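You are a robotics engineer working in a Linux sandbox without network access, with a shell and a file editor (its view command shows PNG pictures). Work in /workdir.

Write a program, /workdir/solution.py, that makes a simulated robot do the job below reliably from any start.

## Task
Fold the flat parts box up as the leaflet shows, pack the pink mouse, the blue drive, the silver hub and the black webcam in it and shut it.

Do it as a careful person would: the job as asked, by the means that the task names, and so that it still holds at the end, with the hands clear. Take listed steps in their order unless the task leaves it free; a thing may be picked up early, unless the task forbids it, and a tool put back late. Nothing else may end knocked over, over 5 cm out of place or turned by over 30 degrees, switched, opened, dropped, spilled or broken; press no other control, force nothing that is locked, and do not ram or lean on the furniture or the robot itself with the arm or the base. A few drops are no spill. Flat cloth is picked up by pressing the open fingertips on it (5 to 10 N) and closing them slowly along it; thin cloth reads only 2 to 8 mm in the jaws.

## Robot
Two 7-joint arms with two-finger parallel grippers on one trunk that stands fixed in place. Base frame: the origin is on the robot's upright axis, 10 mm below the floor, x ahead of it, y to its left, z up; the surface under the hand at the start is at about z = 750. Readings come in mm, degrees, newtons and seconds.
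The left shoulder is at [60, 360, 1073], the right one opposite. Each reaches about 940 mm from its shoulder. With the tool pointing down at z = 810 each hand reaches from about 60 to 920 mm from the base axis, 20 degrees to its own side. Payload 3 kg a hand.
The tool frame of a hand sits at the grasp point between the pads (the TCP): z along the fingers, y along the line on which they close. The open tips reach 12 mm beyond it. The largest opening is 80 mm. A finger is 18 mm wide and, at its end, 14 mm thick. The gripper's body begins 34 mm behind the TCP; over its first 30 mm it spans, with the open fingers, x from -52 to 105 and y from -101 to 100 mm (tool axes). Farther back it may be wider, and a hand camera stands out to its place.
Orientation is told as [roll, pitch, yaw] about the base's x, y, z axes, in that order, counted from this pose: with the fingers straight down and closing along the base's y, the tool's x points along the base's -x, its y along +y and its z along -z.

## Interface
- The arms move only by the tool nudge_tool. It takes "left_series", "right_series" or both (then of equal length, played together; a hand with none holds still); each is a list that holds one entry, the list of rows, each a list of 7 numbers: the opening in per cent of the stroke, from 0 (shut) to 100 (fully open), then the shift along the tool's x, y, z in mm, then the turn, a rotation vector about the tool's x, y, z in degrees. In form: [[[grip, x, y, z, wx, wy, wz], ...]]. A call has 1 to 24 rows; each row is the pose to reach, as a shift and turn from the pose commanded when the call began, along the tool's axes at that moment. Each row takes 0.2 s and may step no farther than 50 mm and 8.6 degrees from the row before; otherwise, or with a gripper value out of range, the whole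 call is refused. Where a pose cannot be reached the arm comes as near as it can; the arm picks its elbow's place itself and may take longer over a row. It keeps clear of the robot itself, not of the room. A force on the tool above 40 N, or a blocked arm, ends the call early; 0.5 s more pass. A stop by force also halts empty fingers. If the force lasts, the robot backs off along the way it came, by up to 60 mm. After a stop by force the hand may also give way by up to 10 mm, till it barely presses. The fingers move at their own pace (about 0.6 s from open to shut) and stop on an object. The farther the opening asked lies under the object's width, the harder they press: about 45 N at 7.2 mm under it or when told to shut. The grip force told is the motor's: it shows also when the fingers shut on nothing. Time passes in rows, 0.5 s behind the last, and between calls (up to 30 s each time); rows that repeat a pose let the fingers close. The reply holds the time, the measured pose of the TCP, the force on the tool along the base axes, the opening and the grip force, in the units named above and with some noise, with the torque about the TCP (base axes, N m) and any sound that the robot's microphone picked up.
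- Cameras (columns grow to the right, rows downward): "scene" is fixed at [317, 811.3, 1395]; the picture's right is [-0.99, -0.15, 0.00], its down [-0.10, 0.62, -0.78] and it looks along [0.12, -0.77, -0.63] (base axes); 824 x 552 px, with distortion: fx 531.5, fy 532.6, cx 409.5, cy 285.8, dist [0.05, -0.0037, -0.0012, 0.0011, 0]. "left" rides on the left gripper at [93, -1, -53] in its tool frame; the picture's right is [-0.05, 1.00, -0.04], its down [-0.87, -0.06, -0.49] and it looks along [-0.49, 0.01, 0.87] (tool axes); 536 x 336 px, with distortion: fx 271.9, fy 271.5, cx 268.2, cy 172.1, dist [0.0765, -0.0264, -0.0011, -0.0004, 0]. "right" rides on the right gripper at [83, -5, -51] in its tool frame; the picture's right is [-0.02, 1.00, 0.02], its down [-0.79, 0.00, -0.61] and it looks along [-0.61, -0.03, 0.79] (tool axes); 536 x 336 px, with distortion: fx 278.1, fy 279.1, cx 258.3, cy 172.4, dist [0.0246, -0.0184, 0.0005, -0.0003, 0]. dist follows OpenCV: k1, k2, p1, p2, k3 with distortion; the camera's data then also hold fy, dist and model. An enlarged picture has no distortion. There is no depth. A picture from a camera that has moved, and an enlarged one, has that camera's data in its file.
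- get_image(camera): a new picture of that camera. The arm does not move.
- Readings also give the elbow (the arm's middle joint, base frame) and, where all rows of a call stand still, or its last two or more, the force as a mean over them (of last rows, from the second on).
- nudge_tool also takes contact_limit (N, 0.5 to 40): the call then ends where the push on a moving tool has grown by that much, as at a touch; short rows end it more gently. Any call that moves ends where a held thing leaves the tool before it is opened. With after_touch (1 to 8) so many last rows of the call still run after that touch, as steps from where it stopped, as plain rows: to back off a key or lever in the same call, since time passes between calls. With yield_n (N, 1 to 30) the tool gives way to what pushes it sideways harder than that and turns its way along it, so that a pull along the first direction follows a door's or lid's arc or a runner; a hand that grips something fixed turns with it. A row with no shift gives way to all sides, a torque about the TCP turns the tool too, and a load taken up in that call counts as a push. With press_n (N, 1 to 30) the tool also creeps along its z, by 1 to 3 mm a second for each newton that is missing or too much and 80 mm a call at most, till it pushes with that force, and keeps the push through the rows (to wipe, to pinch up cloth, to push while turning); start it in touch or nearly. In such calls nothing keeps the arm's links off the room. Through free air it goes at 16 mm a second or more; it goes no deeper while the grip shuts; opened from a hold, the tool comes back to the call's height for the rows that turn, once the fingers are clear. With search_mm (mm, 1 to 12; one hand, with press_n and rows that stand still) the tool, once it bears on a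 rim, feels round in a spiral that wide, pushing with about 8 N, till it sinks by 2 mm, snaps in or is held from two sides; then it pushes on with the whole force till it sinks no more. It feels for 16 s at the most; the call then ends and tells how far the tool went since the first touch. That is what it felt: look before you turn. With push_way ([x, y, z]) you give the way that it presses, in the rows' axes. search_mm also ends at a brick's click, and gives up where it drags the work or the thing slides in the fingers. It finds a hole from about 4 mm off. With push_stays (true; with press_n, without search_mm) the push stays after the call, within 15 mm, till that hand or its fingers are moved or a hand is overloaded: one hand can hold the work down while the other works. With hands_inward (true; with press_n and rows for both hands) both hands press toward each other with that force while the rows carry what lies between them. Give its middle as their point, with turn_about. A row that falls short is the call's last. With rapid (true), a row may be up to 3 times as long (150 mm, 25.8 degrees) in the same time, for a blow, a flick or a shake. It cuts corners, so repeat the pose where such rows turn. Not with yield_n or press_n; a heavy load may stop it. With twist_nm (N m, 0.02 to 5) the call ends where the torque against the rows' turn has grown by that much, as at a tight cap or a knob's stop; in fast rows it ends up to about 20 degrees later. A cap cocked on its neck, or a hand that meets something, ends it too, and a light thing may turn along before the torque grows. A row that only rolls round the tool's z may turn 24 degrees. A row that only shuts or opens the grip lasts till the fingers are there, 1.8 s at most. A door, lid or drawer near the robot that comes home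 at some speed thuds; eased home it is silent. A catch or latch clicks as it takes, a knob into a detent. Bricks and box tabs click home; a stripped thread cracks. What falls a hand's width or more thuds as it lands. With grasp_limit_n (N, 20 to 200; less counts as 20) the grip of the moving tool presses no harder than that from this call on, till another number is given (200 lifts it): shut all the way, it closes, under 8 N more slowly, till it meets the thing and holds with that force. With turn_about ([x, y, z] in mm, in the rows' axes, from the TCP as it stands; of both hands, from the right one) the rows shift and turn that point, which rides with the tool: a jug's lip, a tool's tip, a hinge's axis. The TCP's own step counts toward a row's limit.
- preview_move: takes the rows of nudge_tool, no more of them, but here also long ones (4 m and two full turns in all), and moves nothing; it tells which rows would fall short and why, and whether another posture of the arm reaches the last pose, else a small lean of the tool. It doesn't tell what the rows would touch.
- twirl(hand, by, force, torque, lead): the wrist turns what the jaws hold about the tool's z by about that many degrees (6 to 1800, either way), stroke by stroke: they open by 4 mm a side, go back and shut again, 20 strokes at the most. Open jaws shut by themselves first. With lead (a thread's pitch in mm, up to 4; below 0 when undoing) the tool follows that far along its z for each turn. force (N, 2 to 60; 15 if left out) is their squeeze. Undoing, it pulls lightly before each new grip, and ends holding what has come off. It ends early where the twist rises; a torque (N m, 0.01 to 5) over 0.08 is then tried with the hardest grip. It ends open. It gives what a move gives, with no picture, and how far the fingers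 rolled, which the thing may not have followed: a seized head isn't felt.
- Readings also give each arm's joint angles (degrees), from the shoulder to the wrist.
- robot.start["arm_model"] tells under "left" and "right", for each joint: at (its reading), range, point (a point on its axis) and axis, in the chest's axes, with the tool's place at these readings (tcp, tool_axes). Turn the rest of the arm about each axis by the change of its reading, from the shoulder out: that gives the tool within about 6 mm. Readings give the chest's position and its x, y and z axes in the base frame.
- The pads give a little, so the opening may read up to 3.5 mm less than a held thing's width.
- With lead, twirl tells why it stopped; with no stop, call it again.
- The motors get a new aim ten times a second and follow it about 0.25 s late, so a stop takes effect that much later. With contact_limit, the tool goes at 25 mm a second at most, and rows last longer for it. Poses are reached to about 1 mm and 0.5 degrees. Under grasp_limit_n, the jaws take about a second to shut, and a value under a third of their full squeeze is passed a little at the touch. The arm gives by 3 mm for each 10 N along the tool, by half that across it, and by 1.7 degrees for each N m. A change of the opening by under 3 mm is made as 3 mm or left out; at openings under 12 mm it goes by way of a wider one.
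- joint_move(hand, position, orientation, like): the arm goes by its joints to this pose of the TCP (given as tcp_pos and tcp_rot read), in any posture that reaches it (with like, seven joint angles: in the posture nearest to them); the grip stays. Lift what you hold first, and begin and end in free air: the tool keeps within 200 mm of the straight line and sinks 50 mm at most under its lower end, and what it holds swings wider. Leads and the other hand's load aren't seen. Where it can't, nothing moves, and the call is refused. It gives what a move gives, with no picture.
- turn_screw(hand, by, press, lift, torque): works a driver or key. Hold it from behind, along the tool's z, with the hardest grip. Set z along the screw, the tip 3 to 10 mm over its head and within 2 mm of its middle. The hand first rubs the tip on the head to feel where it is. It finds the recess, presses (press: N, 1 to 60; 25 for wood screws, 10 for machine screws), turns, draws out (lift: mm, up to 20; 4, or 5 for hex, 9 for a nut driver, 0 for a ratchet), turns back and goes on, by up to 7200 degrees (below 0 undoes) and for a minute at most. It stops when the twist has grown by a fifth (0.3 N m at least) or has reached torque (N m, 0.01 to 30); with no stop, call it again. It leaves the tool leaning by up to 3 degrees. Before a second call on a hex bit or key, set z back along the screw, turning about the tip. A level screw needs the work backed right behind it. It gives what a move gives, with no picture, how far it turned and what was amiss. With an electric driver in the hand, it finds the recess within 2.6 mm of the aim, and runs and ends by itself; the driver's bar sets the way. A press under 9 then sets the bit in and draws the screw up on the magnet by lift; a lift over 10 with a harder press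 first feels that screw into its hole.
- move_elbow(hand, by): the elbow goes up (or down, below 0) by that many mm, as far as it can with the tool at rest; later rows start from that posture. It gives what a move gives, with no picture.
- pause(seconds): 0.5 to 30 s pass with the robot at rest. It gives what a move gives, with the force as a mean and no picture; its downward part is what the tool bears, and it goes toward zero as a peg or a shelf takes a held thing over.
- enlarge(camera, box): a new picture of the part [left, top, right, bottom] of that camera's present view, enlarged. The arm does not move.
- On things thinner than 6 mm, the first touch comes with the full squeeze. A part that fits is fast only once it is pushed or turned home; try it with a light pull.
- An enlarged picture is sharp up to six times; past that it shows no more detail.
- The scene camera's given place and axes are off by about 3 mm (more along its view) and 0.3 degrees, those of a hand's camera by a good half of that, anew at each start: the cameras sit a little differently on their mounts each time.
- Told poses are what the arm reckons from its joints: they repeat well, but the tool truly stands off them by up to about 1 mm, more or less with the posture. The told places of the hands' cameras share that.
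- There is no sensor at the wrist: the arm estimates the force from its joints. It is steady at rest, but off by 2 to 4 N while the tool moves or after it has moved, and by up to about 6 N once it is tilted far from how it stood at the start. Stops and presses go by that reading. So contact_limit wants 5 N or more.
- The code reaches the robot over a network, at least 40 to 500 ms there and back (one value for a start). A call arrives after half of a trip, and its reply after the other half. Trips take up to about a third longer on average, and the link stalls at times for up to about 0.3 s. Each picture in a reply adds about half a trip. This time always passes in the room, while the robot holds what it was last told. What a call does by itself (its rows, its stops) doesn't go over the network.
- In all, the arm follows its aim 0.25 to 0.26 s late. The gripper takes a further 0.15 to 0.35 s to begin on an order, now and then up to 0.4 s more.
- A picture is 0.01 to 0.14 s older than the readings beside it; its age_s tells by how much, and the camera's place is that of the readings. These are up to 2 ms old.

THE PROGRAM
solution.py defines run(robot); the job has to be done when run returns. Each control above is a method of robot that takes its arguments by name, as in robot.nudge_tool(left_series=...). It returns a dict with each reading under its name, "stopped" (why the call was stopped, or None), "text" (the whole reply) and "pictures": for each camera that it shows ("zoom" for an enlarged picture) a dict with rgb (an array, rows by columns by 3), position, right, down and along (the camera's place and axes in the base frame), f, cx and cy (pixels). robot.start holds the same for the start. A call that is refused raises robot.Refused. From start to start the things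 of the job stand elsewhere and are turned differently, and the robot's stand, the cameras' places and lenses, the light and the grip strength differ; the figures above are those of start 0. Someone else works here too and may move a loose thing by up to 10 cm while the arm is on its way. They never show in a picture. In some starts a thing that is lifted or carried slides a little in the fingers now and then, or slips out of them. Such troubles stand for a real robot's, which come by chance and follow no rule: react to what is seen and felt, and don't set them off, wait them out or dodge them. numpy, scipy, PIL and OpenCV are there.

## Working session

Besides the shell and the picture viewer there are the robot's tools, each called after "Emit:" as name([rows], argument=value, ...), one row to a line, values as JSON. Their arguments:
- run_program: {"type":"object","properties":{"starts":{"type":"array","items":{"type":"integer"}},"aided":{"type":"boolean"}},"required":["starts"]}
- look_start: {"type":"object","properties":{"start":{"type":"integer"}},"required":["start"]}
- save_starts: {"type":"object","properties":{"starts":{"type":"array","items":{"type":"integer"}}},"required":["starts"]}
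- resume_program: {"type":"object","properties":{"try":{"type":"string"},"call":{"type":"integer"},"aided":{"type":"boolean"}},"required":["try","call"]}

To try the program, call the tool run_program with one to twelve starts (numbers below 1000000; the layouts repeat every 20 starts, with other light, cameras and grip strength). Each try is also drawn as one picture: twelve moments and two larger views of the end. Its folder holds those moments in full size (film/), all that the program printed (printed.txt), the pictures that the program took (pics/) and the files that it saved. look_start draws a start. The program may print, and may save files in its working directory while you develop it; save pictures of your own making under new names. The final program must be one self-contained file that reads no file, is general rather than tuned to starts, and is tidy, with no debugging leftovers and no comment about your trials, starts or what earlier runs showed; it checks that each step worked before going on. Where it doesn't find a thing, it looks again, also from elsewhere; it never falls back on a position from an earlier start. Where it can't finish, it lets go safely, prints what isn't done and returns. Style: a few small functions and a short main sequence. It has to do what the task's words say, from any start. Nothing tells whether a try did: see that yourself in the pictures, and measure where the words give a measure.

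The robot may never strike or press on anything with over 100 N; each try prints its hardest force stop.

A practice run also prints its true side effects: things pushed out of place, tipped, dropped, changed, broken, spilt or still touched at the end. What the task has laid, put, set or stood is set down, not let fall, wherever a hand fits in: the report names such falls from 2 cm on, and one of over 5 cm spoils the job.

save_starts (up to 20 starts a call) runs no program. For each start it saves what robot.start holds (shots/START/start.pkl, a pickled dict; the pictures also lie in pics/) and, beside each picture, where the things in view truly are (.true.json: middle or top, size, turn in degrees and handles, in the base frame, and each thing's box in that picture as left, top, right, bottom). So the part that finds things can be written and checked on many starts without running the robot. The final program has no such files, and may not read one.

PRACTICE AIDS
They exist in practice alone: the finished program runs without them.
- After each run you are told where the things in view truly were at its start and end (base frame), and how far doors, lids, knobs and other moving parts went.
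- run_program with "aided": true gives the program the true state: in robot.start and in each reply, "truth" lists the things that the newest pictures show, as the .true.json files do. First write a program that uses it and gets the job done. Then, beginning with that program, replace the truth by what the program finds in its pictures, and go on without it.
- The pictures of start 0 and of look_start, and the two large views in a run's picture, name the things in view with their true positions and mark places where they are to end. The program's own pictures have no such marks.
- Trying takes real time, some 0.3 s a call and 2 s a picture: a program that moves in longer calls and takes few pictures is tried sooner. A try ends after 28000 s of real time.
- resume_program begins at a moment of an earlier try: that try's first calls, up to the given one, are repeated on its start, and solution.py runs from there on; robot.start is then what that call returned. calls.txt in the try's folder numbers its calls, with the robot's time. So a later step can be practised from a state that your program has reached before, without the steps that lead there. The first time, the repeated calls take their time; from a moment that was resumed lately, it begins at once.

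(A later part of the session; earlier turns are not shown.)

View /workdir/pics/shut_143.png

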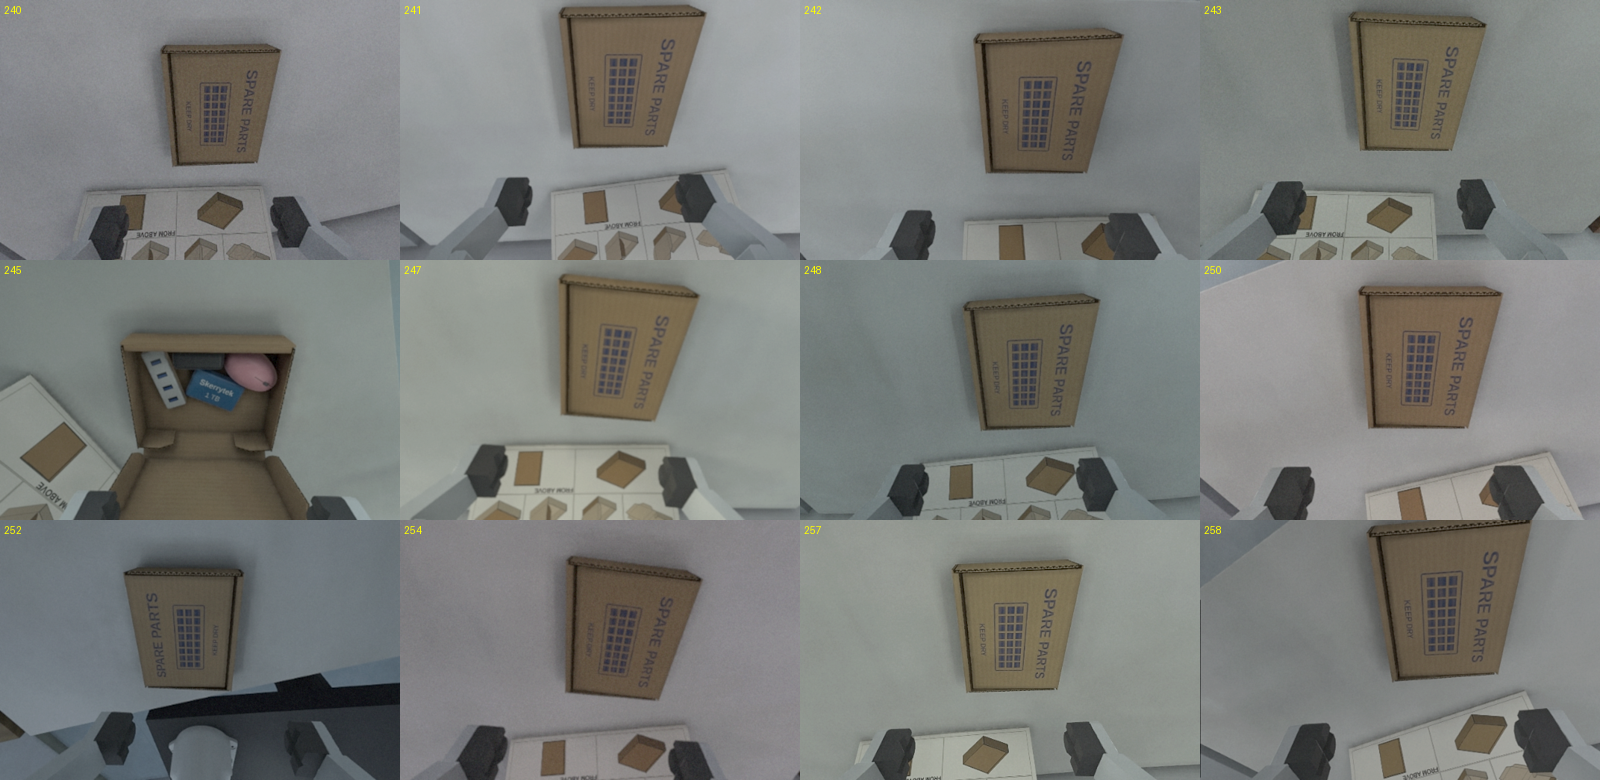

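View /workdir/pics/inside_143.png

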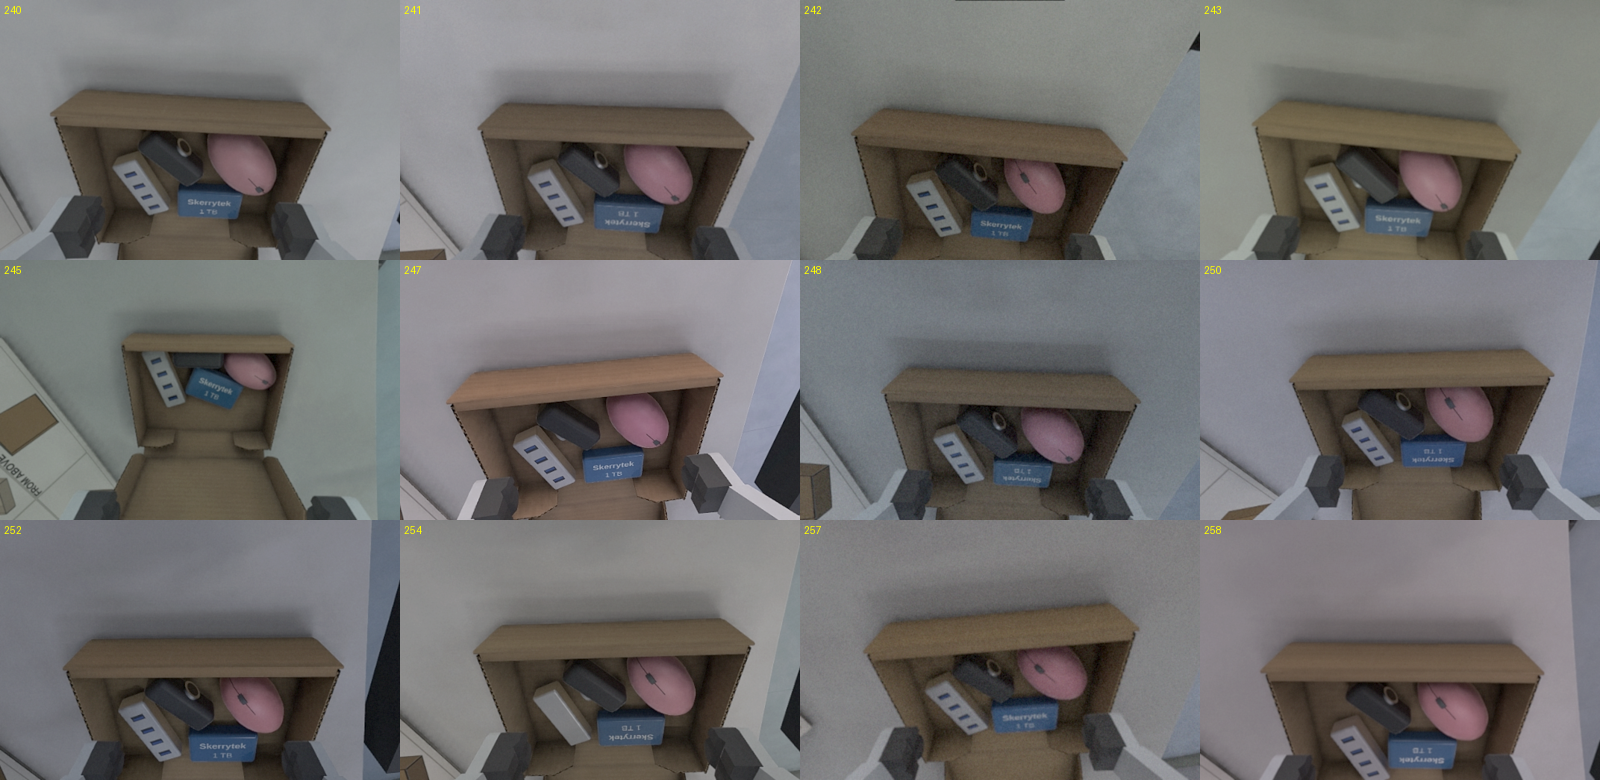

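```bash
cd /workdir && cat dev/rs dev/lg; echo ------; cat dev/hooks.py; echo ------; cat dev/rubtest; echo -----; cat dev/m2.py; ls dev
```

```text
#!/bin/bash
# rs run start call 'todo expr'
/workdir/dev/mk.sh <<F
S = $(/workdir/dev/st $1 $2 $3)
def run(robot): steps(robot, $4, S)
F
#!/bin/bash
# lg run start from to
sed -n "/^#$3 /,/^#$4 /p" /workdir/runs/$(printf %03d $((10#$1)))_start$2/log.txt | grep -v "${5:-NOTHING}" | cut -c1-140
------


# ======== DEV HOOKS
import time, pickle, sys, base64, traceback
np.set_printoptions(precision=1, suppress=True, linewidth=200)
POSES = [[423.97, 130.31, 751.02, -8.95], [618.24, 71.6, 736.02, 11.14], [616.38, 100.02, 738.02, 20.69], [506.12, 78.28, 739.98, 25.6], [687.78, 200.65, 740.02, -8.08], [512.08, 244.99, 739.02, -12.55], [587.06, 217.77, 747.02, -11.31], [434.83, 171.62, 732.98, 5.88], [522.71, 68.17, 739.98, -1.97], [434.19, 261.43, 732.98, 20.97], [521.03, 247.81, 749.02, 30.6], [572.91, 190.04, 733.02, 10.08], [390.74, 218.93, 739.98, 2.77], [525.82, 209.43, 735.98, -0.24], [458.38, 160.1, 744.98, -7.91], [582.83, 199.81, 747.98, 55.73], [560.26, 221.81, 745.98, 35.67], [518.16, 16.38, 740.02, -22.67], [488.86, 289.36, 748.98, 3.17], [488.97, 233.15, 746.02, -5.04]]
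MODEL = {'left': {'at': [11.08, 16.79, 4.71, 109.25, -1.67, 54.0, 16.64], 'range': [[-164.0, 164.0], [-99.0, 99.0], [-164.0, 164.0], [6.0, 174.0], [-164.0, 164.0], [-33.0, 179.0], [-209.0, 119.0]], 'point': [[60.0, 360.0, 0.0], [60.0, 360.0, 0.0], [149.6, 342.4, 302.5], [225.5, 320.7, 278.8], [570.5, 220.5, 119.9], [570.5, 220.5, 119.9], [654.8, 195.3, 12.9]], 'axis': [[0.0, 0.0, -1.0], [0.1922, 0.9813, 0.0], [-0.2836, 0.0555, -0.9573], [0.2688, 0.9629, -0.0237], [-0.7755, 0.231, 0.5875], [0.2854, 0.9584, -0.0001], [-0.0002, 0.0002, 1.0]], 'slides': [False, False, False, False, False, False, False], 'tcp': [654.9, 195.3, -87.1], 'tool_axes': [[-1.0, -0.001, -0.0002], [-0.001, 1.0, -0.0002], [0.0002, -0.0002, -1.0]]}, 'right': {'at': [4.9, -21.08, 5.04, 151.6, 2.4, 49.42, 8.04], 'range': [[-164.0, 164.0], [-99.0, 99.0], [-164.0, 164.0], [6.0, 174.0], [-164.0, 164.0], [-33.0, 179.0], [-209.0, 119.0]], 'point': [[60.0, -360.0, 0.0], [60.0, -360.0, 0.0], [-53.2, -369.7, 294.9], [22.5, -355.9, 324.4], [363.9, -304.2, 137.3], [363.9, -304.2, 137.3], [451.1, -291.8, 30.3]], 'axis': [[0.0, 0.0, 1.0], [-0.0854, 0.9963, 0.0], [-0.3583, -0.0307, 0.9331], [-0.1668, 0.9855, -0.0316], [0.7521, 0.1064, -0.6504], [-0.1399, 0.9902, 0.0002], [0.0, 0.0002, -1.0]], 'slides': [False, False, False, False, False, False, False], 'tcp': [451.1, -291.8, -69.7], 'tool_axes': [[-1.0, -0.0001, 0.0], [-0.0001, 1.0, 0.0002], [0.0, 0.0002, -1.0]]}}
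DEV = {'T': {}, 'fresh': set(), 'n': 0, 'log': [], 'data': [], 'shown': {}, 'stops': [], 'states': {}, 'cheat': False, 'peak': {}, 'errs': []}
def short(n): return ''.join(w[0] for w in n.split())
def dlog(*a): DEV['log'].append(' '.join(map(str, a)))
class Spy:
    def __init__(s, robot):
        s.r = robot; s.Refused = robot.Refused; s.start = dict(robot.start); s.note(robot.start)
        if 'arm_model' not in s.start or len(s.start['pictures']) < 3:
            s.start = s.pause(seconds=0.5); s.start['arm_model'] = MODEL
            s.start['pictures'] = {c: s.get_image(camera=c)['pictures'][c] for c in ('left', 'right', 'scene')}
    def note(s, r):
        if r.get('truth'): DEV['fresh'] = set()
        for t in r.get('truth') or []:
            n = t['name'].replace('flat parts box ', '').replace('lid wing', 'wing').replace('lid flap', 'flap'); DEV['T'][n] = t; DEV['fresh'].add(n)
            if 'now' in t: DEV['peak'][n] = max(DEV['peak'].get(n, 0), t['now'])
        return r
    def __getattr__(s, k):
        def call(**kw):
            DEV['n'] += 1
            r = DEV['last'] = s.note(getattr(s.r, k)(**kw))
            cell = DEV.get('cell')
            for w in re.findall(r'(?i).{0,30}(?:sound|click|thud|microph|heard).{0,40}', r['text']): dlog('   ))', w); DEV['stops'].append('#%d SND %s' % (DEV['n'], w))
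            if cell and k in ('nudge_tool', 'joint_move'):
                f = sys._getframe(1)
                while f.f_code.co_name in ('call', 'move', 'press', 'grip', 'back_off', 'lower', 'anchored', 'jump', 'travel', 'swing_to'): f = f.f_back
                arm = cell.left if 'left_series' in kw or kw.get('hand') == 'left' else cell.right
                cell.reply = r; m = arm.measured()
                dlog('#%d' % DEV['n'], f.f_code.co_name[:9], arm.name[0], '%.0f,%.0f,%.0f' % tuple(tip_of(m)), 'ln%.0f' % np.degrees(np.arccos(min(1, -m.R[2, 2]))), 'F%.0f,%.0f,%.0f' % tuple(arm.force()), 'g%.1f:%.0fN' % (m.gap, arm.read('grip_force')), 'oF%.0f,%.0f,%.0f' % tuple(cell.other(arm).force()) if norm(cell.other(arm).force()) > 7 else '', state())
                for l in r['text'].split('\n'):
                    if l.startswith(('sound', 'stopped')) or 'out of reach' in l:
                        l = l.replace('the force on the tool passed its limit at ', '').split('(the readings')[0].split('; the comm')[0][:110]; dlog('   !!', l)
                        if f.f_code.co_name not in ('set_down', 'feel_table', 'bend_over') or 'limit' in r['text'] and 'passed its' in r['text']: DEV['stops'].append('#%d %s %s' % (DEV['n'], f.f_code.co_name[:9], l.split('): ')[-1][:40]))
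            return r
        return call
def state(all=False):
    T = DEV['T']; b = T.get('flat parts box')
    if not b: return ''
    B = DEV['cell'].box; d = B.to_local(b['centre']); a = (b['yaw'] - B.yaw + 180) % 360 - 180; out = []
    if norm(d[:2]) > 1.5 or abs(a) > 0.7: out.append(f"box{d[0]:+.0f},{d[1]:+.0f},{a:+.1f}")
    if b['tilt']: out.append(f"TILT{b['tilt']}")
    for n, t in sorted(T.items()):
        if 'now' in t and (all and abs(t['now']) > 2 or abs(t['now'] - DEV['shown'].get(n, 0)) > 1.5): out.append(f"{short(n)}={t['now']:.0f}"); DEV['shown'][n] = t['now']
    return ' '.join(out)
def true_box():
    b = DEV['T']['flat parts box']; return Frame((*b['centre'][:2], DEV['cell'].box.origin[2]), b['yaw'])
def true_angles(): return {n: t['now'] for n, t in DEV['T'].items() if 'now' in t}
_view_init = View.__init__
def view_init(self, arm):
    _view_init(self, arm); c = arm.cell; pic = dict(DEV['last']['pictures'][arm.name]); pic['rgb'] = cv2.imencode('.png', pic['rgb'])[1]
    f = sys._getframe(1); tag = f.f_code.co_name, DEV.get('step'), f.f_locals.get('loose') or f.f_locals.get('name')
    DEV['data'].append(dict(n=DEV['n'], tag=tag, arm=arm.name, pic=pic, reply={k: v for k, v in c.reply.items() if k not in ('pictures', 'truth', 'text')}, state=dump(c), T=dict(DEV['T']), fresh=set(DEV['fresh'])))
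View.__init__ = view_init
_look = look
def look(cell, views, *loose):
    for d in DEV['data'][-2:]: d['tag'] = 'look', DEV['step'], loose
    out = _look(cell, views, *loose)
    if DEV['T']:
        at = views[0].arm.aim.p * (1, 1, 0); t = true_box(); e = norm(t.to_base(at) - cell.box.to_base(at)); A = {n: a for n, a in true_angles().items() if n in DEV['fresh'] and n not in ('wall top', 'inner wall')}
        bad = [n for n in A if abs(cell.angles[n] - A[n]) > (5 if n in loose else 9)]
        DEV['errs'].append('%.0f' % e + ('' if out else '!') + ''.join('%s%+.0f' % (short(n), cell.angles[n] - A[n]) for n in bad) + (':%.0f' % A.get(loose[0], -1) if 0 else ''))
        if DEV['cheat']: cell.angles.update({n: A[n] for n in bad})
    elif loose or not out: DEV['errs'].append(' '.join('%s%.0f' % (short(n), cell.angles[n]) for n in loose) + ('' if out else '!'))
    dlog('#%d' % DEV['n'], 'LOOK', out, {short(n): round(float(cell.angles[n])) for n in loose}, state()); return out
_match_box = match_box
def match_box(views, frame, angles, loose):
    out = _match_box(views, frame, angles, loose)
    if sys._getframe(1).f_code.co_name == 'confirm_shut': DEV['errs'].append('shut%.0f+%.0f/%.2f' % (out[1]['back wall'], out[1]['lid'], out[2]))
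    return out
_track = track
def track(cell, name, views):
    last = cell.things[name]; out = _track(cell, name, views); t = DEV['T'].get(name); f = cell.things[name]
    e = short(name) + ('' if out else '!') + ('>%.0f' % last.distance(f, 0) if last.distance(f, 0) > 6 else '')
    if t and name in DEV['fresh']: e += '(%.0f,%.0f,%.0f)' % (*f.to_local(t['centre'])[:2], half_turns_off(t['yaw'] - f.yaw))
    DEV['errs'].append(e); return out
_print = print
def print(*a, **k):
    if sys._getframe(1).f_code.co_name == 'attempt': dlog('RETRY', *a); DEV['stops'].append('R' if 'stopped' in a[0] else 'R(%s)' % a[0].split('failed: ', 1)[1][-32:])
    else: _print(*a, **k)
_reach = reach
def reach(cell, ways, alone=True, touching=None, helper=()):
    try:
        way = _reach(cell, ways, alone, touching, helper); dlog('   way', [w is way for w in ways].index(True), 'of', len(ways)); return way
    except Trouble as e:
        if 'room' in str(e): why(cell, ways[:6], alone, touching)
        raise
def why(cell, ways, alone=True, touching=None):
    things = cell.box.to_local(thing_points(cell, but=touching)); none = np.zeros((0, 3))
    for way in ways:
        arm, poses = way[:2]; o = cell.other(arm); others = o.solve([parking(cell, o)])[0]
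        h = hovering(cell, poses[0]); path = [upright(h, VIEW_HEIGHT) if alone else h, h] + poses; out = []; cards = way.card or [standing_edges(cell.angles)]
        for sw in SWIVELS[:3]:
            q, sp = arm.solve(path, sw); k = np.argmin(sp); low, high = arm.model['range'].T
            r0, r1 = room(cell, arm, q, others), room(cell, arm, q, others if alone else o.joints())
            c = np.array(list(map(arm.clearance, poses, q[2:], cycle(cards), cycle([none])))); t = min(map(arm.clearance, poses, q[2:], cycle([none]), cycle([things])))
            out.append('j%d@%d:%.0f rm@%d:%.0f ot@%d:%.0f cd@%d:%.0f' % (1 + np.argmin(np.minimum(q[k] - np.maximum(low, (-180, -180, -180, 35, -180, -180, -360)), high - q[k])), k, sp[k], r0.argmin(), r0.min(), r1.argmin(), r1.min(), c.argmin() + 2, min(c.min(), 99)))
        dlog('  why', arm.name[0], ' | '.join(out), 'dq%.0f th%.0f' % (np.abs(np.diff(q, axis=0)).max(), min(t, 99)))
def dump(c):
    fr = lambda f: f and (f.origin.tolist(), float(f.yaw))
    return dict(work=c.work, clicks=c.clicks, table=fr(c.table), box=fr(c.box), leaflet=fr(c.leaflet), angles={k: float(v) for k, v in c.angles.items()}, things={k: fr(f) for k, f in c.things.items()}, arms=[(a.mount.tolist(), None if a.white is None else a.white.tolist(), float(a.commanded.gap)) for a in c.arms])
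def restore(c, s):
    c.box, c.leaflet, c.angles, c.things = Frame(*s['box']), s['leaflet'] and Frame(*s['leaflet']), dict(s['angles']), {k: Frame(*f) for k, f in s['things'].items()}
    c.work = s.get('work'); c.clicks = s.get('clicks', c.clicks)
    c.table = s.get('table') and Frame(*s['table'])
    for a, (m, w, g) in zip(c.arms, s['arms']): a.mount, a.white, a.commanded = np.array(m), w and np.array(w), a.commanded._replace(gap=g)
def begin(robot, s=None):
    if s: DEV['n'] = s['n']; DEV['T'].update(s.get('T', {}))
    cell = Cell(Spy(robot)); DEV['cell'] = cell
    if s: restore(cell, s)
    return cell
def snap(cell, at=(0, -40, 30), half=190):
    c = cell.robot.start['pictures']['scene']; d = cell.box.to_base(at) - c['position']; z = d @ c['along']
    u, v, h = c['cx'] + c['f'] * (d @ c['right']) / z, c['cy'] + c['f'] * (d @ c['down']) / z, c['f'] * half / z
    H, W = c['rgb'].shape[:2]
    cell.robot.enlarge(camera='scene', box=[int(max(0, u - h)), int(max(0, v - .7 * h)), int(min(W - 1, u + h)), int(min(H - 1, v + .7 * h))])
def report(loud, *a):
    with open('summary.txt', 'a') as f: _print(*a, file=f)
    if loud: _print(' '.join(map(str, a)).replace('the force on the tool changed by as much', 'touch').replace('the held thing left the tool', 'slip')[:420])
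def do(cell, step, *a):
    name = DEV['step'] = step.__name__[:12] + ''.join(' ' + short(x) for x in a[:1]); dlog('=====', name); n0 = DEV['n']; before = true_angles()
    DEV['states'][n0] = dict(dump(cell), n=n0, T={k: {'now': v} for k, v in before.items()})
    try: attempt(cell, step, *a, tries=4); res = ''
    except BaseException as e:
        res = 'FAIL ' + (str(e)[:70] if isinstance(e, Trouble) else traceback.format_exc()[-500:]); dlog(res); raise
    finally:
        A = true_angles()
        report(bool(DEV['stops'] or res or name == 'shut'), f'@{n0}', name, *[f"{short(n)}={v:.0f}" for n, v in sorted(A.items()) if abs(v - before.get(n, 0)) > 3], 'e' + ','.join(DEV['errs']) if DEV['errs'] else '', *DEV['stops'], res); DEV['stops'] = []; DEV['errs'] = []
def finish(cell):
    DEV['states'][DEV['n']] = dict(dump(cell), n=DEV['n'], T={k: {'now': v} for k, v in true_angles().items()})
    open('log.txt', 'w').write('\n'.join(DEV['log']) + '\n'); pickle.dump((DEV['data'], DEV['states']), open('data.pkl', 'wb'))
def steps(robot, todo, s=None):
    cell = begin(robot, s)
    try:
        for step in todo: do(cell, *step)
    except Exception: pass
    print('@%d end' % DEV['n']); finish(cell); return cell
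ALL = STEPS
def from_truth(robot):
    cell = begin(robot); T = DEV['T']; b = T['flat parts box']
    cell.box = Frame(vec(*b['centre']) - UP * 1.5, b['yaw']); cell.angles.update(dict.fromkeys(PANELS, 90.0)); cell.angles.update(true_angles())
    return cell
def peek(robot):
    cell = from_truth(robot)
    print({short(n): round(v) for n, v in true_angles().items()}, cell.box.origin, cell.box.yaw, DEV['T']['flat parts box'].get('tilt'))
    for arm in cell.arms: m = arm.measured(); print(arm.name, m.p, azimuth(m.R[:, 0]), arm.force())
    print('nominal L', [(l, astride_hinge(180, l).p) for l in (56, 70, 82)], 'R', [(l, before_flap(l, min(110, 182 - l)).p) for l in (58, 70, 82)])
    snap(cell, (0, 0, 70), 170)
    return cell
def at_shut(robot):
    """state for 131_start197 @695 and 131_start210 @707"""
    cell = from_truth(robot); z = cell.box.origin[2]
    cell.leaflet, cell.table = (Frame((765.75, -71.4, z), -7.75), Frame((306, 16, z), -5)) if z < 743 else (Frame((822.8, 172.4, z), 9.0), Frame((349.6, 247.4, z), 5))
    nominal, now = upright(before_box(-71, 52)), cell.box.place(cell.right.measured())
    yaw = azimuth(now.R[:, 0]) - azimuth(nominal.R[:, 0]); o = now.p - Frame((0, 0, 0), yaw).to_base(nominal.p); cell.box = Frame((*o[:2], z + .2), yaw)
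    for n, k in THINGS.items(): cell.things[n] = Frame(cell.box.to_base(k.place.origin), cell.box.yaw + k.place.yaw)
    cell.work = 'lid'
    return cell
def after_fail(robot):
    cell = from_truth(robot); z = cell.box.origin[2]
    cell.leaflet, cell.table = (Frame((765.75, -71.4, z), -7.75), Frame((306, 16, z), -5)) if z < 743 else (Frame((822.8, 172.4, z), 9.0), Frame((349.6, 247.4, z), 5))
    for n, k in THINGS.items(): cell.things[n] = Frame(cell.box.to_base(k.place.origin), cell.box.yaw + k.place.yaw)
    cell.work = 'lid'; print(state(True)); cell.angles.update({"back wall": sprung(90), "lid": sprung(HALF_SHUT), "flap": 60})
    return cell
------
#!/bin/bash
# rubtest run start call 'variants'
/workdir/dev/mk.sh <<F
S = $(/workdir/dev/st $1 $2 $3)
def run(robot):
    cell = begin(robot, S); DEV['step'] = 'x'; left, arm = cell.arms; camera = -90
    poses = [at_left_edge(camera, angle, 0.7) for angle in (0, 8, 16, 24, 32, 45)]
    first = shifted(at_left_edge(camera, 15, 9), ASIDE + 36 * UP - 14 * X)
    hold = lambda toward, lean: Way(cell.left, [tips(vec(50, 12, CARD + lean / 10), tool(toward, lean, toward), OPEN)])
    approach(cell, [hold(0, 25)], helper=[first]); left.move(hovering(cell, hold(0, 25).poses[0])); home = cell.box
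    reach(cell, [Way(arm, [first, *poses])], alone=False); descend(cell, arm, first)
    def lift():
        try: left.back_off(25 * UP)
        except Trouble: print('  STOP on rising'); left.back_off(25 * UP)
    for force, stays, toward, lean in $4:
        out = ''
        try:
            p = hold(toward, lean).poses[0]
            left.move(shifted(p, 25 * UP))
            with suppress(Trouble): left.move(p, step=8, contact_limit=12)
            left.press(-UP, force, settle=8, **({'push_stays': True} if stays else {}))
            arm.move(shifted(poses[0], vec(-4.5, 0, 40)), shifted(poses[0], -4.5 * X), step=10)
            out += '%.0f ' % left.force()[2]
            arm.move(shifted(poses[0], 2 * X), step=3)
            arm.press(X, 15, settle=6); out += '%.0f ' % left.force()[2]
            arm.aim = poses[0]
            arm.press(X, 15, *poses[1:3], step=3); out += '%.0f ' % left.force()[2]
            arm.press(X, 13, settle=5); out += '%.0f R%.0f ' % (left.force()[2], arm.force()[0])
        except Trouble as e: out += 'STOP' + str(e)[22:45]
        print(force, stays, toward, lean, out, 'ls%.0f' % true_angles()['left side'], 'dx%.0f' % cell.box.to_local(true_box().origin)[0])
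        arm.back_off(-12 * X, 40 * UP); lift(); cell.robot.get_image(camera='left'); cell.box = true_box()
        if home.distance(cell.box, 0) > 9:
            left.move(shifted(hold(toward, lean).poses[0], UP), step=8); left.drag(cell.box.to_local(home.origin) * (1, 1, 0)); lift(); cell.robot.get_image(camera='left'); cell.box = true_box()
    finish(cell)
F
-----
import sys
from PIL import Image,ImageDraw
out,cols,*fs=sys.argv[1:]; cols=int(cols)
W,H=536,336
M=Image.new('RGB',(W*cols,H*((len(fs)+cols-1)//cols)))
for i,f in enumerate(fs):
    im=Image.open(f).convert('RGB').resize((W,H)).point(lambda v:255*(v/255)**.7)
    ImageDraw.Draw(im).text((4,4),f.replace('runs/','').replace('/pics',''),fill='yellow'); M.paste(im,(i%cols*W,i//cols*H))
M.save(out)
arm.py
chk.py
creep.py
dry.py
ed.py
ends.py
evlook.py
evspot.py
ex.py
fake.py
geo.py
grid.py
hooks.py
hubset.py
hubv.py
inbox.py
lay.py
layouts.pkl
leaf.py
lg
lib.py
lint.py
loud.py
m2.py
maps.py
mk.sh
mont.py
off.py
one.py
ortho.py
pass1.py
pass2.py
pert.py
poses.npy
rep.py
rs
rsc.py
rubtest
sc.py
shut_091.py
spk.py
st
sum.py
trial.py
vis.py
wy.py
```

```bash
cd /workdir && cat src/50_look.py src/64_lid.py src/70_pack.py
```

```text
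# ---------------------------------------------------------------- looking

LOOKOUTS = [(350, -200), (350, 200), (560, -150), (560, 200), (400, -20), (420, -380)]
LOOKOUT_HEIGHT = 330
LEAFLET_DRAWINGS = [  # its brown drawings, as (along the foot, up the slope)
    [(156, 45), (104, 89), (44, 60), (98, 17)], [(-75, 80), (-128, 80), (-128, 17), (-75, 17)],
    [(-106, 135), (-147, 170), (-198, 147), (-157, 114)]]


def lookouts(cell):
    """Pictures of the table from one place after another."""
    for x, y in LOOKOUTS:
        arm = cell.left if y > 0 else cell.right
        reach(cell, [Way(arm, [overhead(cell, arm, x, y, LOOKOUT_HEIGHT)])])
        yield View(arm)


def find_outlines(name, views, outlines, guess, swing):
    """Look for the outlines in more and more of the views."""
    seen = [next(views)]
    for view in views:
        seen.append(view)
        frame, share = locate(seen, outlines, guess, 260, swing)
        if share > 0.5:
            return frame
    raise Trouble(f"the {name} is nowhere to be seen")


def find_box(cell, views):
    guess = Frame((540, 150, cell.box.origin[2]))
    cell.box = find_outlines("box", views, faces(cell.angles), guess, 90)


def find_leaflet(cell, views):
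    cos, sin, _ = heading(LEAFLET_SLOPE)
    drawings = [vec(*[(up * cos, y, up * sin) for y, up in corners]) for corners in LEAFLET_DRAWINGS]
    cell.leaflet = find_outlines("leaflet", views, drawings, Frame((780, 100, cell.box.origin[2])), 40)


def sightings(cell, views, looks, around, reach):
    """Where each of the views shows something with those looks on the table."""
    for view in views:
        frame = spot(view, looks, around, reach)
        if frame and leaflet_distance(cell, frame.origin + UP * 20) > 0:
            yield frame


def find_thing(cell, name, views):
    """Look for one side of the thing after the other, till two views agree on its place. For its
    upper side, a single view will do where there are no two."""
    sides, middle, found = THINGS[name].sides, vec(580, 0, cell.box.origin[2]), []
    for looks, again in zip(sides, tee(views, len(sides))):
        for frame in sightings(cell, again, looks, middle, 420):
            for earlier in found:
                if earlier.distance(frame, 0) < 20:
                    return earlier
            found.append(frame)
        if found and looks is sides[0]:
            return found[0]
    raise Trouble(f"the {name} is nowhere to be seen")


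def track(cell, name, views):
    """Find the thing again in the views; failing that, from elsewhere. Tells whether they show it."""
    last = cell.things[name]
    for looks, reach in zip(THINGS[name].sides, (120, 70, 70)):
        if frame := next(sightings(cell, views, looks, last.origin, reach), None):
            cell.things[name] = Frame(frame.origin, last.yaw + half_turns_off(frame.yaw - last.yaw))
            return True
    cell.things[name] = find_thing(cell, name, lookouts(cell))
    return False


def find_table_edge(cell, views):
    """The line on the robot's side of the box that has table on one side and not on the other."""
    def tints(view, points):
        return np.dstack([view.sample(np.where(view.seen, part, np.nan), points, np.nan)
                          for part in view.tint]) / (0.25, 0.06, 0.06)

    def scores(yaw):
        lines = middles[:, None] + np.outer(np.arange(-450, 450, 8), heading(yaw + 90))
        for view in views:
            inner, outer = (np.mean([tints(view, lines + side * by * heading(yaw)) for by in (4, 8)], 0)
                            for side in (1, -1))
            telling = (norm(inner) < 1.3) & (outer[..., 1:].sum(2) < 4)
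            yield np.where(telling, np.clip(norm(inner - outer) - 0.4, 0, 0.6), 0).sum(1)

    middles = cell.box.origin - np.outer(np.arange(80, cell.box.origin[0] - 230, 4), X)
    yaws = np.arange(-24, 25)
    k, n = np.unravel_index(np.argmax([sum(scores(yaw)) for yaw in yaws]), (len(yaws), len(middles)))
    cell.table = Frame(middles[n], yaws[k])


def feel_table(cell):
    """Find the table's height by touching the blank."""
    arm, (near,), *_ = reach(cell, [Way(cell.left, [tips(UP * 24, tool(camera), 40)])
                                    for camera in (90, 180)])
    arm.move(near, step=20)
    arm.lower(-14, step=1.7)
    arm.press(-UP, 9, settle=15)
    if arm.force()[2] < 5:
        raise Trouble("the table is not to be felt")
    cell.box = cell.box.moved(0, 0, 0, tip_of(arm.measured())[2] - CARD)


def views_of_blank(cell):
    for arm, middle, cameras in ((cell.left, (0, 60, 230), (0, 90, 180, -90)),
                                 (cell.right, (0, -20, 230), (180, -90, 0))):
        for camera in cameras:
            with suppress(Trouble):
                reach(cell, [Way(arm, [tips(middle + back * heading(camera), tool(camera), OPEN)])
                             for back in (80, 0)])
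                yield View(arm)


def survey(cell):
    """Find the blank, the leaflet and the things."""
    for arm in cell.arms:
        rise(cell, arm, LOOKOUT_HEIGHT)
    views = iter(tee(lookouts(cell), 5 + len(THINGS)))
    find_box(cell, next(views))
    find_leaflet(cell, next(views))
    feel_table(cell)
    find_box(cell, next(views))
    find_leaflet(cell, next(views))
    around = [*islice(next(views), 2), *views_of_blank(cell)]
    calibrate(cell, around)
    find_table_edge(cell, around)
    for name in THINGS:
        cell.things[name] = find_thing(cell, name, next(views))


def views_over(cell, way):
    """Pictures from high over the way's first pose, where the hand is, and from nearer to it."""
    high = View(way.arm)
    way.arm.move(upright(hovering(cell, way.poses[0])), settle=1)
    return [View(way.arm), high]


def look(cell, views, *loose):
    """Find the box again in the views, with its crease angles; failing that, from elsewhere.
    Tells whether it is about where it was expected."""
    expected = cell.box
    frame, angles, share = match_box(views, expected, cell.angles, loose)
    if share < 0.55:
        find_box(cell, lookouts(cell))
        return False
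    cell.box, cell.angles = frame, angles
    return expected.distance(frame, 150) < 20


def approach(cell, ways, *loose, helper=()):
    """Like reach, with a look at the box from over the first pose."""
    for _ in range(4):
        way = reach(cell, ways, helper=helper)
        if look(cell, views_over(cell, way), *loose):
            return way
    raise Trouble("the box is not where it seemed")


def confirm(cell, arm, name, least):
    """See that the panel stays folded by at least that angle."""
    panel = PANELS[name]
    middle = folded(name, cell.angles).mean(0) * (1, 1, 0) + UP * safe_height(cell)
    ways = [Way(hand, [tips(middle + back * heading(camera), tool(camera), OPEN)])
            for back, hand, camera in product((0, 60), (arm, cell.other(arm)), panel.outward + vec(90, -90))]
    approach(cell, ways, name)
    if cell.angles[name] < least:
        raise Trouble(f"the {name} springs back")


# ---------------------------------------------------------------- the lid's wings and flap

LID_SLOPE = 55.0  # of the lid while its panels are gripped
# Where a panel is gripped, how far it is bent, and the lid's slope by then.
BENDS = {"right wing": ((123, 247), 88, 38), "left wing": ((-123, 247), 88, 38),
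         "flap": ((0, 299), 116, 2)}


def ways_to_bend(cell, name):
    """Ways to lift the lid by that panel, grip the panel by its faces and turn it about its crease."""
    def holding(toward, camera, slope, angle, gap, short=0):
        flat = tool(toward + camera, 90, toward)
        R = panel_frame(name, {"back wall": max(slope, LID_SLOPE - angle), name: angle}).R @ flat
        point = vec(*spot, CARD / 2) + short * heading(toward)
        return tips(panel_frame(name, {"back wall": slope, name: angle}).to_base(point), R, gap)

    spot, bend, last_slope = BENDS[name]
    rest, bent = cell.angles["back wall"], cell.angles[name]
    stages = [(rest, bent, 70, 35), *np.linspace((rest, bent, 70), (LID_SLOPE, bent, 12), 4),
              *np.linspace((LID_SLOPE, bent, 0), (last_slope, bend, 0), 9), (last_slope, 70, 0)]
    cards = [standing_edges({**cell.angles, "back wall": slope, name: angle}) for slope, angle, *_ in stages]
    return [Way(cell.left, [holding(toward, camera, *stage) for stage in stages], cards)
            for toward, camera in product(90 - vec(30, 21) * np.sign(spot[0]), (90, -90))]


def bend_panel(cell, name):
    """The right hand holds the tray while the left one bends a panel of the lid."""
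    grips = [Way(cell.right, [over_wall(0, camera, -78, 24, 0, 0)]) for camera in (0, 180)]
    take_hold(cell, approach(cell, grips, "back wall"), "front wall")
    arm, poses, *_ = reach(cell, ways_to_bend(cell, name), alone=False)
    descend(cell, arm, poses[0])
    arm.move(*poses[1:5], step=12)
    grip_card(arm, name)
    with suppress(Trouble):
        arm.move(*poses[5:], step=12)
    arm.grip(50)
    arm.back_off(-30 * arm.aim.R[:, 2])
    _, bend, last_slope = BENDS[name]
    cell.angles.update({name: sprung(bend), "back wall": min(cell.angles["back wall"], last_slope + 8)})
    withdraw(cell)
    confirm(cell, arm, name, sprung(bend) - 15)


def pinching(name, camera, gap, roll=None, height=1):
    """The pose with one fingertip, the anchor, on the lid and the other one at the wing. The hand
    rolls about the anchor as it shuts."""
    outward, roll = PANELS[name].outward, roll or np.interp(gap, (22, 56), (26, 3))
    cos, sin, _ = heading(roll) * (FINGER + gap / 2)
    return tips(vec((47 + cos) * sign_of(name), 215, height + sin), tool(camera, -roll, outward), gap)


def anchored(arm, name, poses, force, rows):
    """Go through the poses, a few at a time, with the anchor pressed down. The box frame is eased
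    sideways so that the table's friction takes a share of the pinch."""
    for first in range(0, len(poses), rows):
        arm.press(-UP, force, *poses[first:first + rows], push_stays=True, grasp_limit_n=20)
        box, excess = arm.cell.box, arm.force() * (1, 1, 0) - sign_of(name) * X * force / 5
        arm.cell.box = Frame(box.to_base(excess / 12), box.yaw)


def fold_wing(cell, name):
    """Pinch the bent wing nearly onto the lid: it springs back to square."""
    card = [standing_edges({**cell.angles, name: 0, "back wall": 0})]
    ways = [Way(cell.left, [pinching(name, camera, gap) for gap in (68, 22)], card, camera)
            for camera in (90, -90)]
    arm, _, _, camera = approach(cell, ways, name)
    poses = [pinching(name, camera, gap) for gap in np.arange(68, 5, -3.1)]
    poses += [pinching(name, camera, poses[-1].gap, roll) for roll in (22, 18)]
    descend(cell, arm, shifted(poses[0], 8 * UP))
    arm.move(poses[0], step=3)
    anchored(arm, name, poses[:1] * 5, 14, 5)
    arm.aim = poses[0]
    anchored(arm, name, poses[1:], 16, 2)
    anchored(arm, name, [pinching(name, camera, gap, 26) for gap in range(10, 58, 4)], 12, 4)
    arm.back_off(20 * UP, step=6)
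    cell.angles[name] = 90
    confirm(cell, arm, name, 82)


# ---------------------------------------------------------------- packing

GRIP_HEIGHT, CARRY_HEIGHT = 4.0, 62.0


def way_to_carry(cell, name, place, arm, grip, slack, swing):
    """Take the thing with that grip, the fingers that much wider than it, and carry it low to the
    place, turning it by about that angle."""
    thing = cell.things[name]
    start, yaw = cell.box.to_local(thing.origin), thing.yaw - cell.box.yaw
    swing += half_turns_off(place.yaw - yaw - swing)
    stages = [Frame((*(start + t * (place.origin - start))[:2], CARRY_HEIGHT), yaw + t * swing)
              for t in np.linspace(0, 1, 7)]
    first = Frame(start, yaw).place(grip)._replace(gap=min(THINGS[name].size[1] + slack, OPEN))
    return Way(arm, [first, *[stage.place(grip) for stage in stages]], how=(grip, slack, swing))


def approach_thing(cell, name, place):
    """Take a hand over the thing, and aim anew at what its camera shows from there."""
    for _ in range(4):
        expected = cell.things[name]
        least = half_turns_off(place.yaw + cell.box.yaw - expected.yaw)
        choices = product((0, 14, -14), (22, 13), (least, least - np.copysign(180, least)),
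                          cell.arms[::-1], (0, 180))
        ways = [way_to_carry(cell, name, place, arm, tips(vec(off, 0, GRIP_HEIGHT), tool(camera), 0), *how)
                for off, *how, arm, camera in choices]
        way = reach(cell, ways, touching=name)
        if track(cell, name, views_over(cell, way)) and expected.distance(cell.things[name], 40) < 12:
            return way_to_carry(cell, name, place, way.arm, *way.how)
    raise Trouble(f"the {name} is not where it seemed")


def drag_clear(cell, name):
    """Slide the thing under the fingertips away from what stands too near it."""
    def over(cameras):
        top = cell.box.to_local(cell.things[name].origin) + UP * (WALL + 15)
        return [Way(arm, [tips(top, tool(camera), 0)]) for arm, camera in product(cell.arms, cameras)]

    def room_along(shift):
        return sum(cdist((own + t * shift)[:, :2], near[:, :2]).min(1).clip(max=35).sum() for t in (0.5, 1))

    way = reach(cell, over((180, -90, 90)))
    if not track(cell, name, views_over(cell, way)):
        return
    footprint = square_grid(0.5, 0.25).reshape(-1, 3) * THINGS[name].size
    own = cell.box.to_local(cell.things[name].to_base(footprint))
    near = np.vstack([standing_edges(cell.angles), cell.box.to_local(thing_points(cell, but=name))])
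    descend(cell, way.arm, over([azimuth(way.poses[0].R[:, 0])])[0].poses[0])
    way.arm.lower(GRIP_HEIGHT, step=2)
    way.arm.drag(max((26 * heading(angle) for angle in range(0, 360, 15)), key=room_along))


def grip_thing(arm, name):
    arm.grip(0, grasp_limit_n=25)
    if not 0.42 < arm.measured().gap / THINGS[name].size[1] < 1.2:
        raise Trouble(f"the {name} is not in the fingers")


def set_down(arm):
    """Lower what the hand holds till it stands, and open a little."""
    arm.lower(GRIP_HEIGHT + 2, step=4)
    arm.grip(arm.measured().gap + 6)


def in_box(cell, name):
    x, y, _ = np.abs(cell.box.to_local(cell.things[name].origin))
    return x < PANELS["right side"].hinge and y < PANELS["back wall"].hinge


def look_into_box(cell):
    """Find the box and what is in it."""
    nearest_first = sorted(cell.arms, key=lambda arm: norm(arm.aim.p))
    ways = [Way(arm, [tips(UP * safe_height(cell) + 40 * heading(camera), tool(camera), OPEN)])
            for arm, camera in product(nearest_first, (-90, 180, 0))]
    inside = [name for name in THINGS if in_box(cell, name)]
    views = views_over(cell, reach(cell, ways))
    look(cell, views)
    for name in inside:
        track(cell, name, views)


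def taken_along(thing, start, end):
    """Where a thing is on the table after the hand that holds it went from one pose to the other."""
    R = end.R @ start.R.T
    x, y, _ = end.p + R @ (thing.origin - start.p)
    return Frame((x, y, thing.origin[2]), thing.yaw + azimuth(R[:, 0]))


def carry(cell, name, place):
    try:
        arm, (grip, *carried), *_ = approach_thing(cell, name, place)
        descend(cell, arm, grip)
    except Trouble:
        drag_clear(cell, name)
        raise
    grip_thing(arm, name)
    try:
        arm.move(*carried, settle=1, loaded=True)
    finally:
        cell.things[name] = taken_along(cell.things[name], cell.box.place(grip), arm.commanded)
        grip_thing(arm, name)
        set_down(arm)


def put_in(cell, name):
    place = THINGS[name].place
    try:
        carry(cell, name, place)
    finally:
        withdraw(cell)
        look_into_box(cell)
    if norm(cell.box.to_local(cell.things[name].origin) - place.origin) > 17:
        raise Trouble(f"the {name} is not in its place")


def pack(cell, name):
    """Put the thing in its place; where it cannot be got there, anywhere in the box will do."""
    with suppress(Trouble):
        attempt(cell, put_in, name, tries=3)
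    if not in_box(cell, name):
        raise Trouble(f"the {name} is not in the box")


def put_back(cell):
    """Return the things that someone has moved close to the card."""
    def from_card(thing):
        return norm(edges(cell.angles) - cell.box.to_local(thing.origin)).min()

    before = dict(cell.things)
    for name, views in zip(THINGS, tee(lookouts(cell), len(THINGS))):
        cell.things[name] = find_thing(cell, name, views)
    for name, thing in before.items():
        if from_card(cell.things[name]) < min(from_card(thing) - 20, 110):
            carry(cell, name, Frame(cell.box.to_local(thing.origin), thing.yaw - cell.box.yaw))
```

```bash
cd /workdir && python - <<'E'
from PIL import Image, ImageDraw
import glob
d='runs/143_start245/pics/'
fs=[f for n in (665,669,671,724,726,729,731) for f in glob.glob(d+f'{n}_*.png')]
M=Image.new('RGB',(536*3,336*3))
for i,f in enumerate(fs):
    im=Image.open(f).convert('RGB').point(lambda v:255*(v/255)**.7); ImageDraw.Draw(im).text((4,4),f.split('/')[-1],fill='yellow'); M.paste(im,(i%3*536,i//3*336))
M.save('pics/f245.png')
E
```

```text
(no output)
```

View /workdir/pics/f245.png

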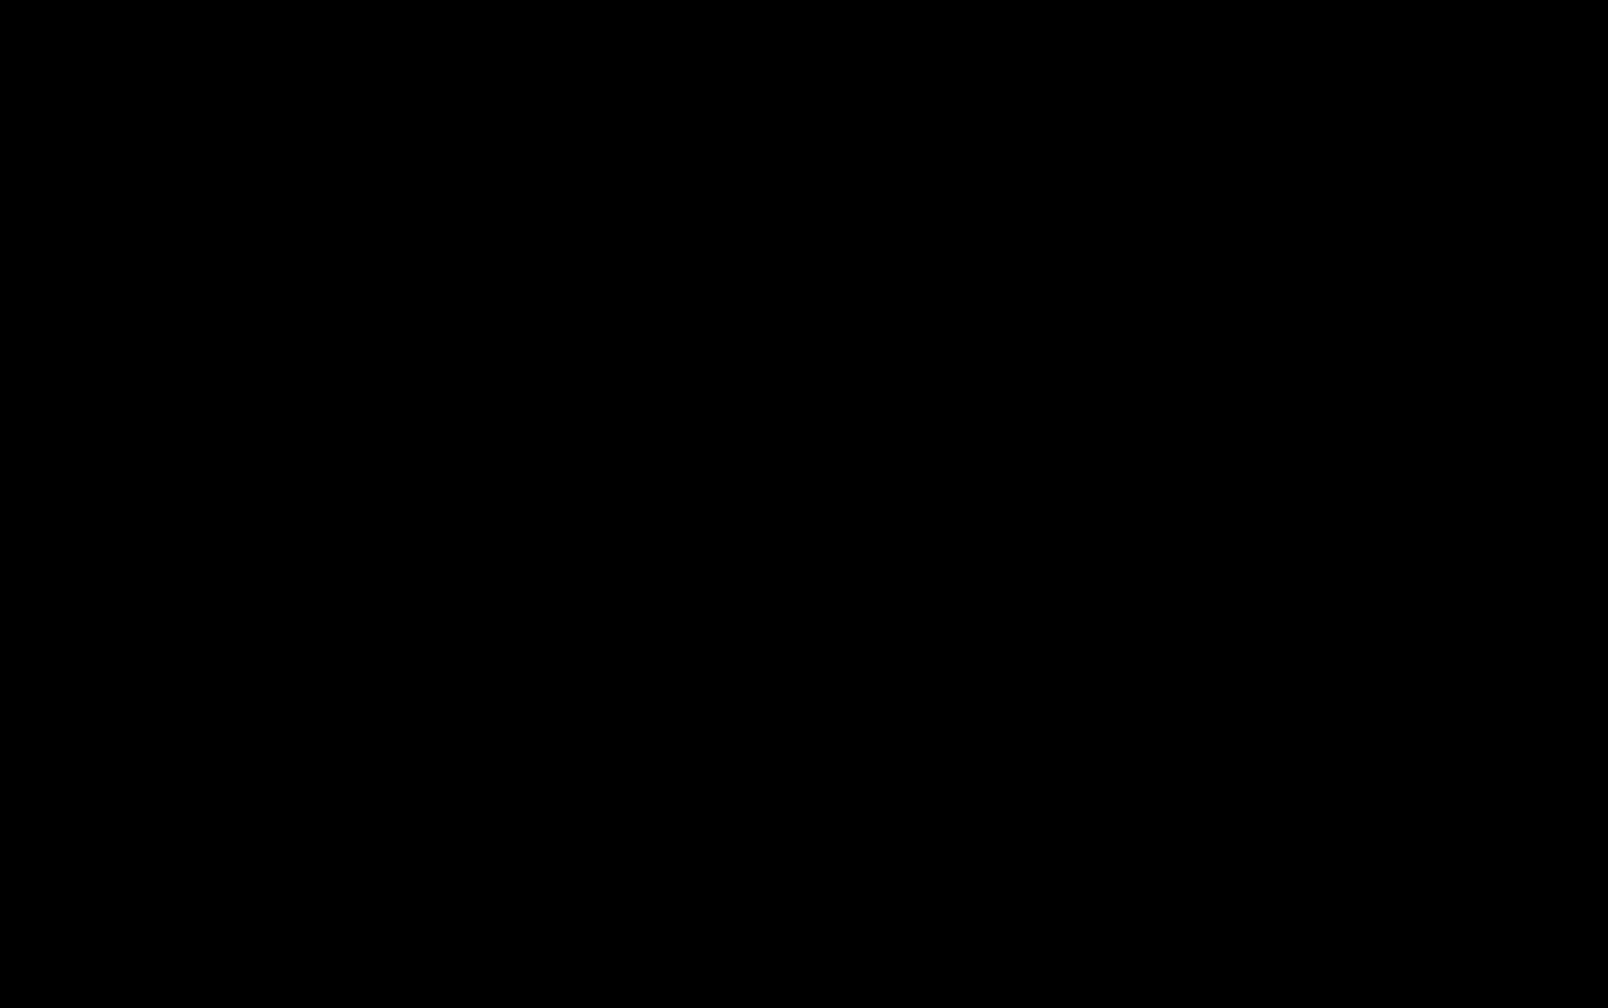

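```bash
cd /workdir && ls runs/143_start245/pics/*.png | sed 's/.*\///' | sort -n | tail -42 | tr '\n' ' '; F=$(ls runs/143_start245/pics/*.png | sort -t/ -k4 -n | awk -F/ '{split($4,a,"_"); if (a[1]>690 && a[1]<790) print}'); python dev/m2.py pics/f245.png 3 $(echo $F | cut -d' ' -f1-9); echo; echo $F
```

```text
650_right.png 652_right.png 664_right.png 666_right.png 668_right.png 670_right.png 683_right.png 685_right.png 687_right.png 689_right.png 701_right.png 703_right.png 707_right.png 709_right.png 721_right.png 723_right.png 725_right.png 727_right.png 781_left.png 783_left.png 786_right.png 788_right.png 809_right.png 811_right.png 813_right.png 815_right.png 836_right.png 838_right.png 840_right.png 842_right.png 863_right.png 865_right.png 867_right.png 869_right.png 891_right.png 893_right.png 895_right.png 897_right.png 918_right.png 920_right.png 922_right.png 924_right.png 
runs/143_start245/pics/701_right.png runs/143_start245/pics/703_right.png runs/143_start245/pics/707_right.png runs/143_start245/pics/709_right.png runs/143_start245/pics/721_right.png runs/143_start245/pics/723_right.png runs/143_start245/pics/725_right.png runs/143_start245/pics/727_right.png runs/143_start245/pics/781_left.png runs/143_start245/pics/783_left.png runs/143_start245/pics/786_right.png runs/143_start245/pics/788_right.png
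```

```bash
cd /workdir && d=runs/143_start245/pics; python dev/m2.py pics/f245.png 3 $d/725_right.png $d/727_right.png $d/781_left.png $d/783_left.png $d/786_right.png $d/788_right.png
```

```text
(no output)
```

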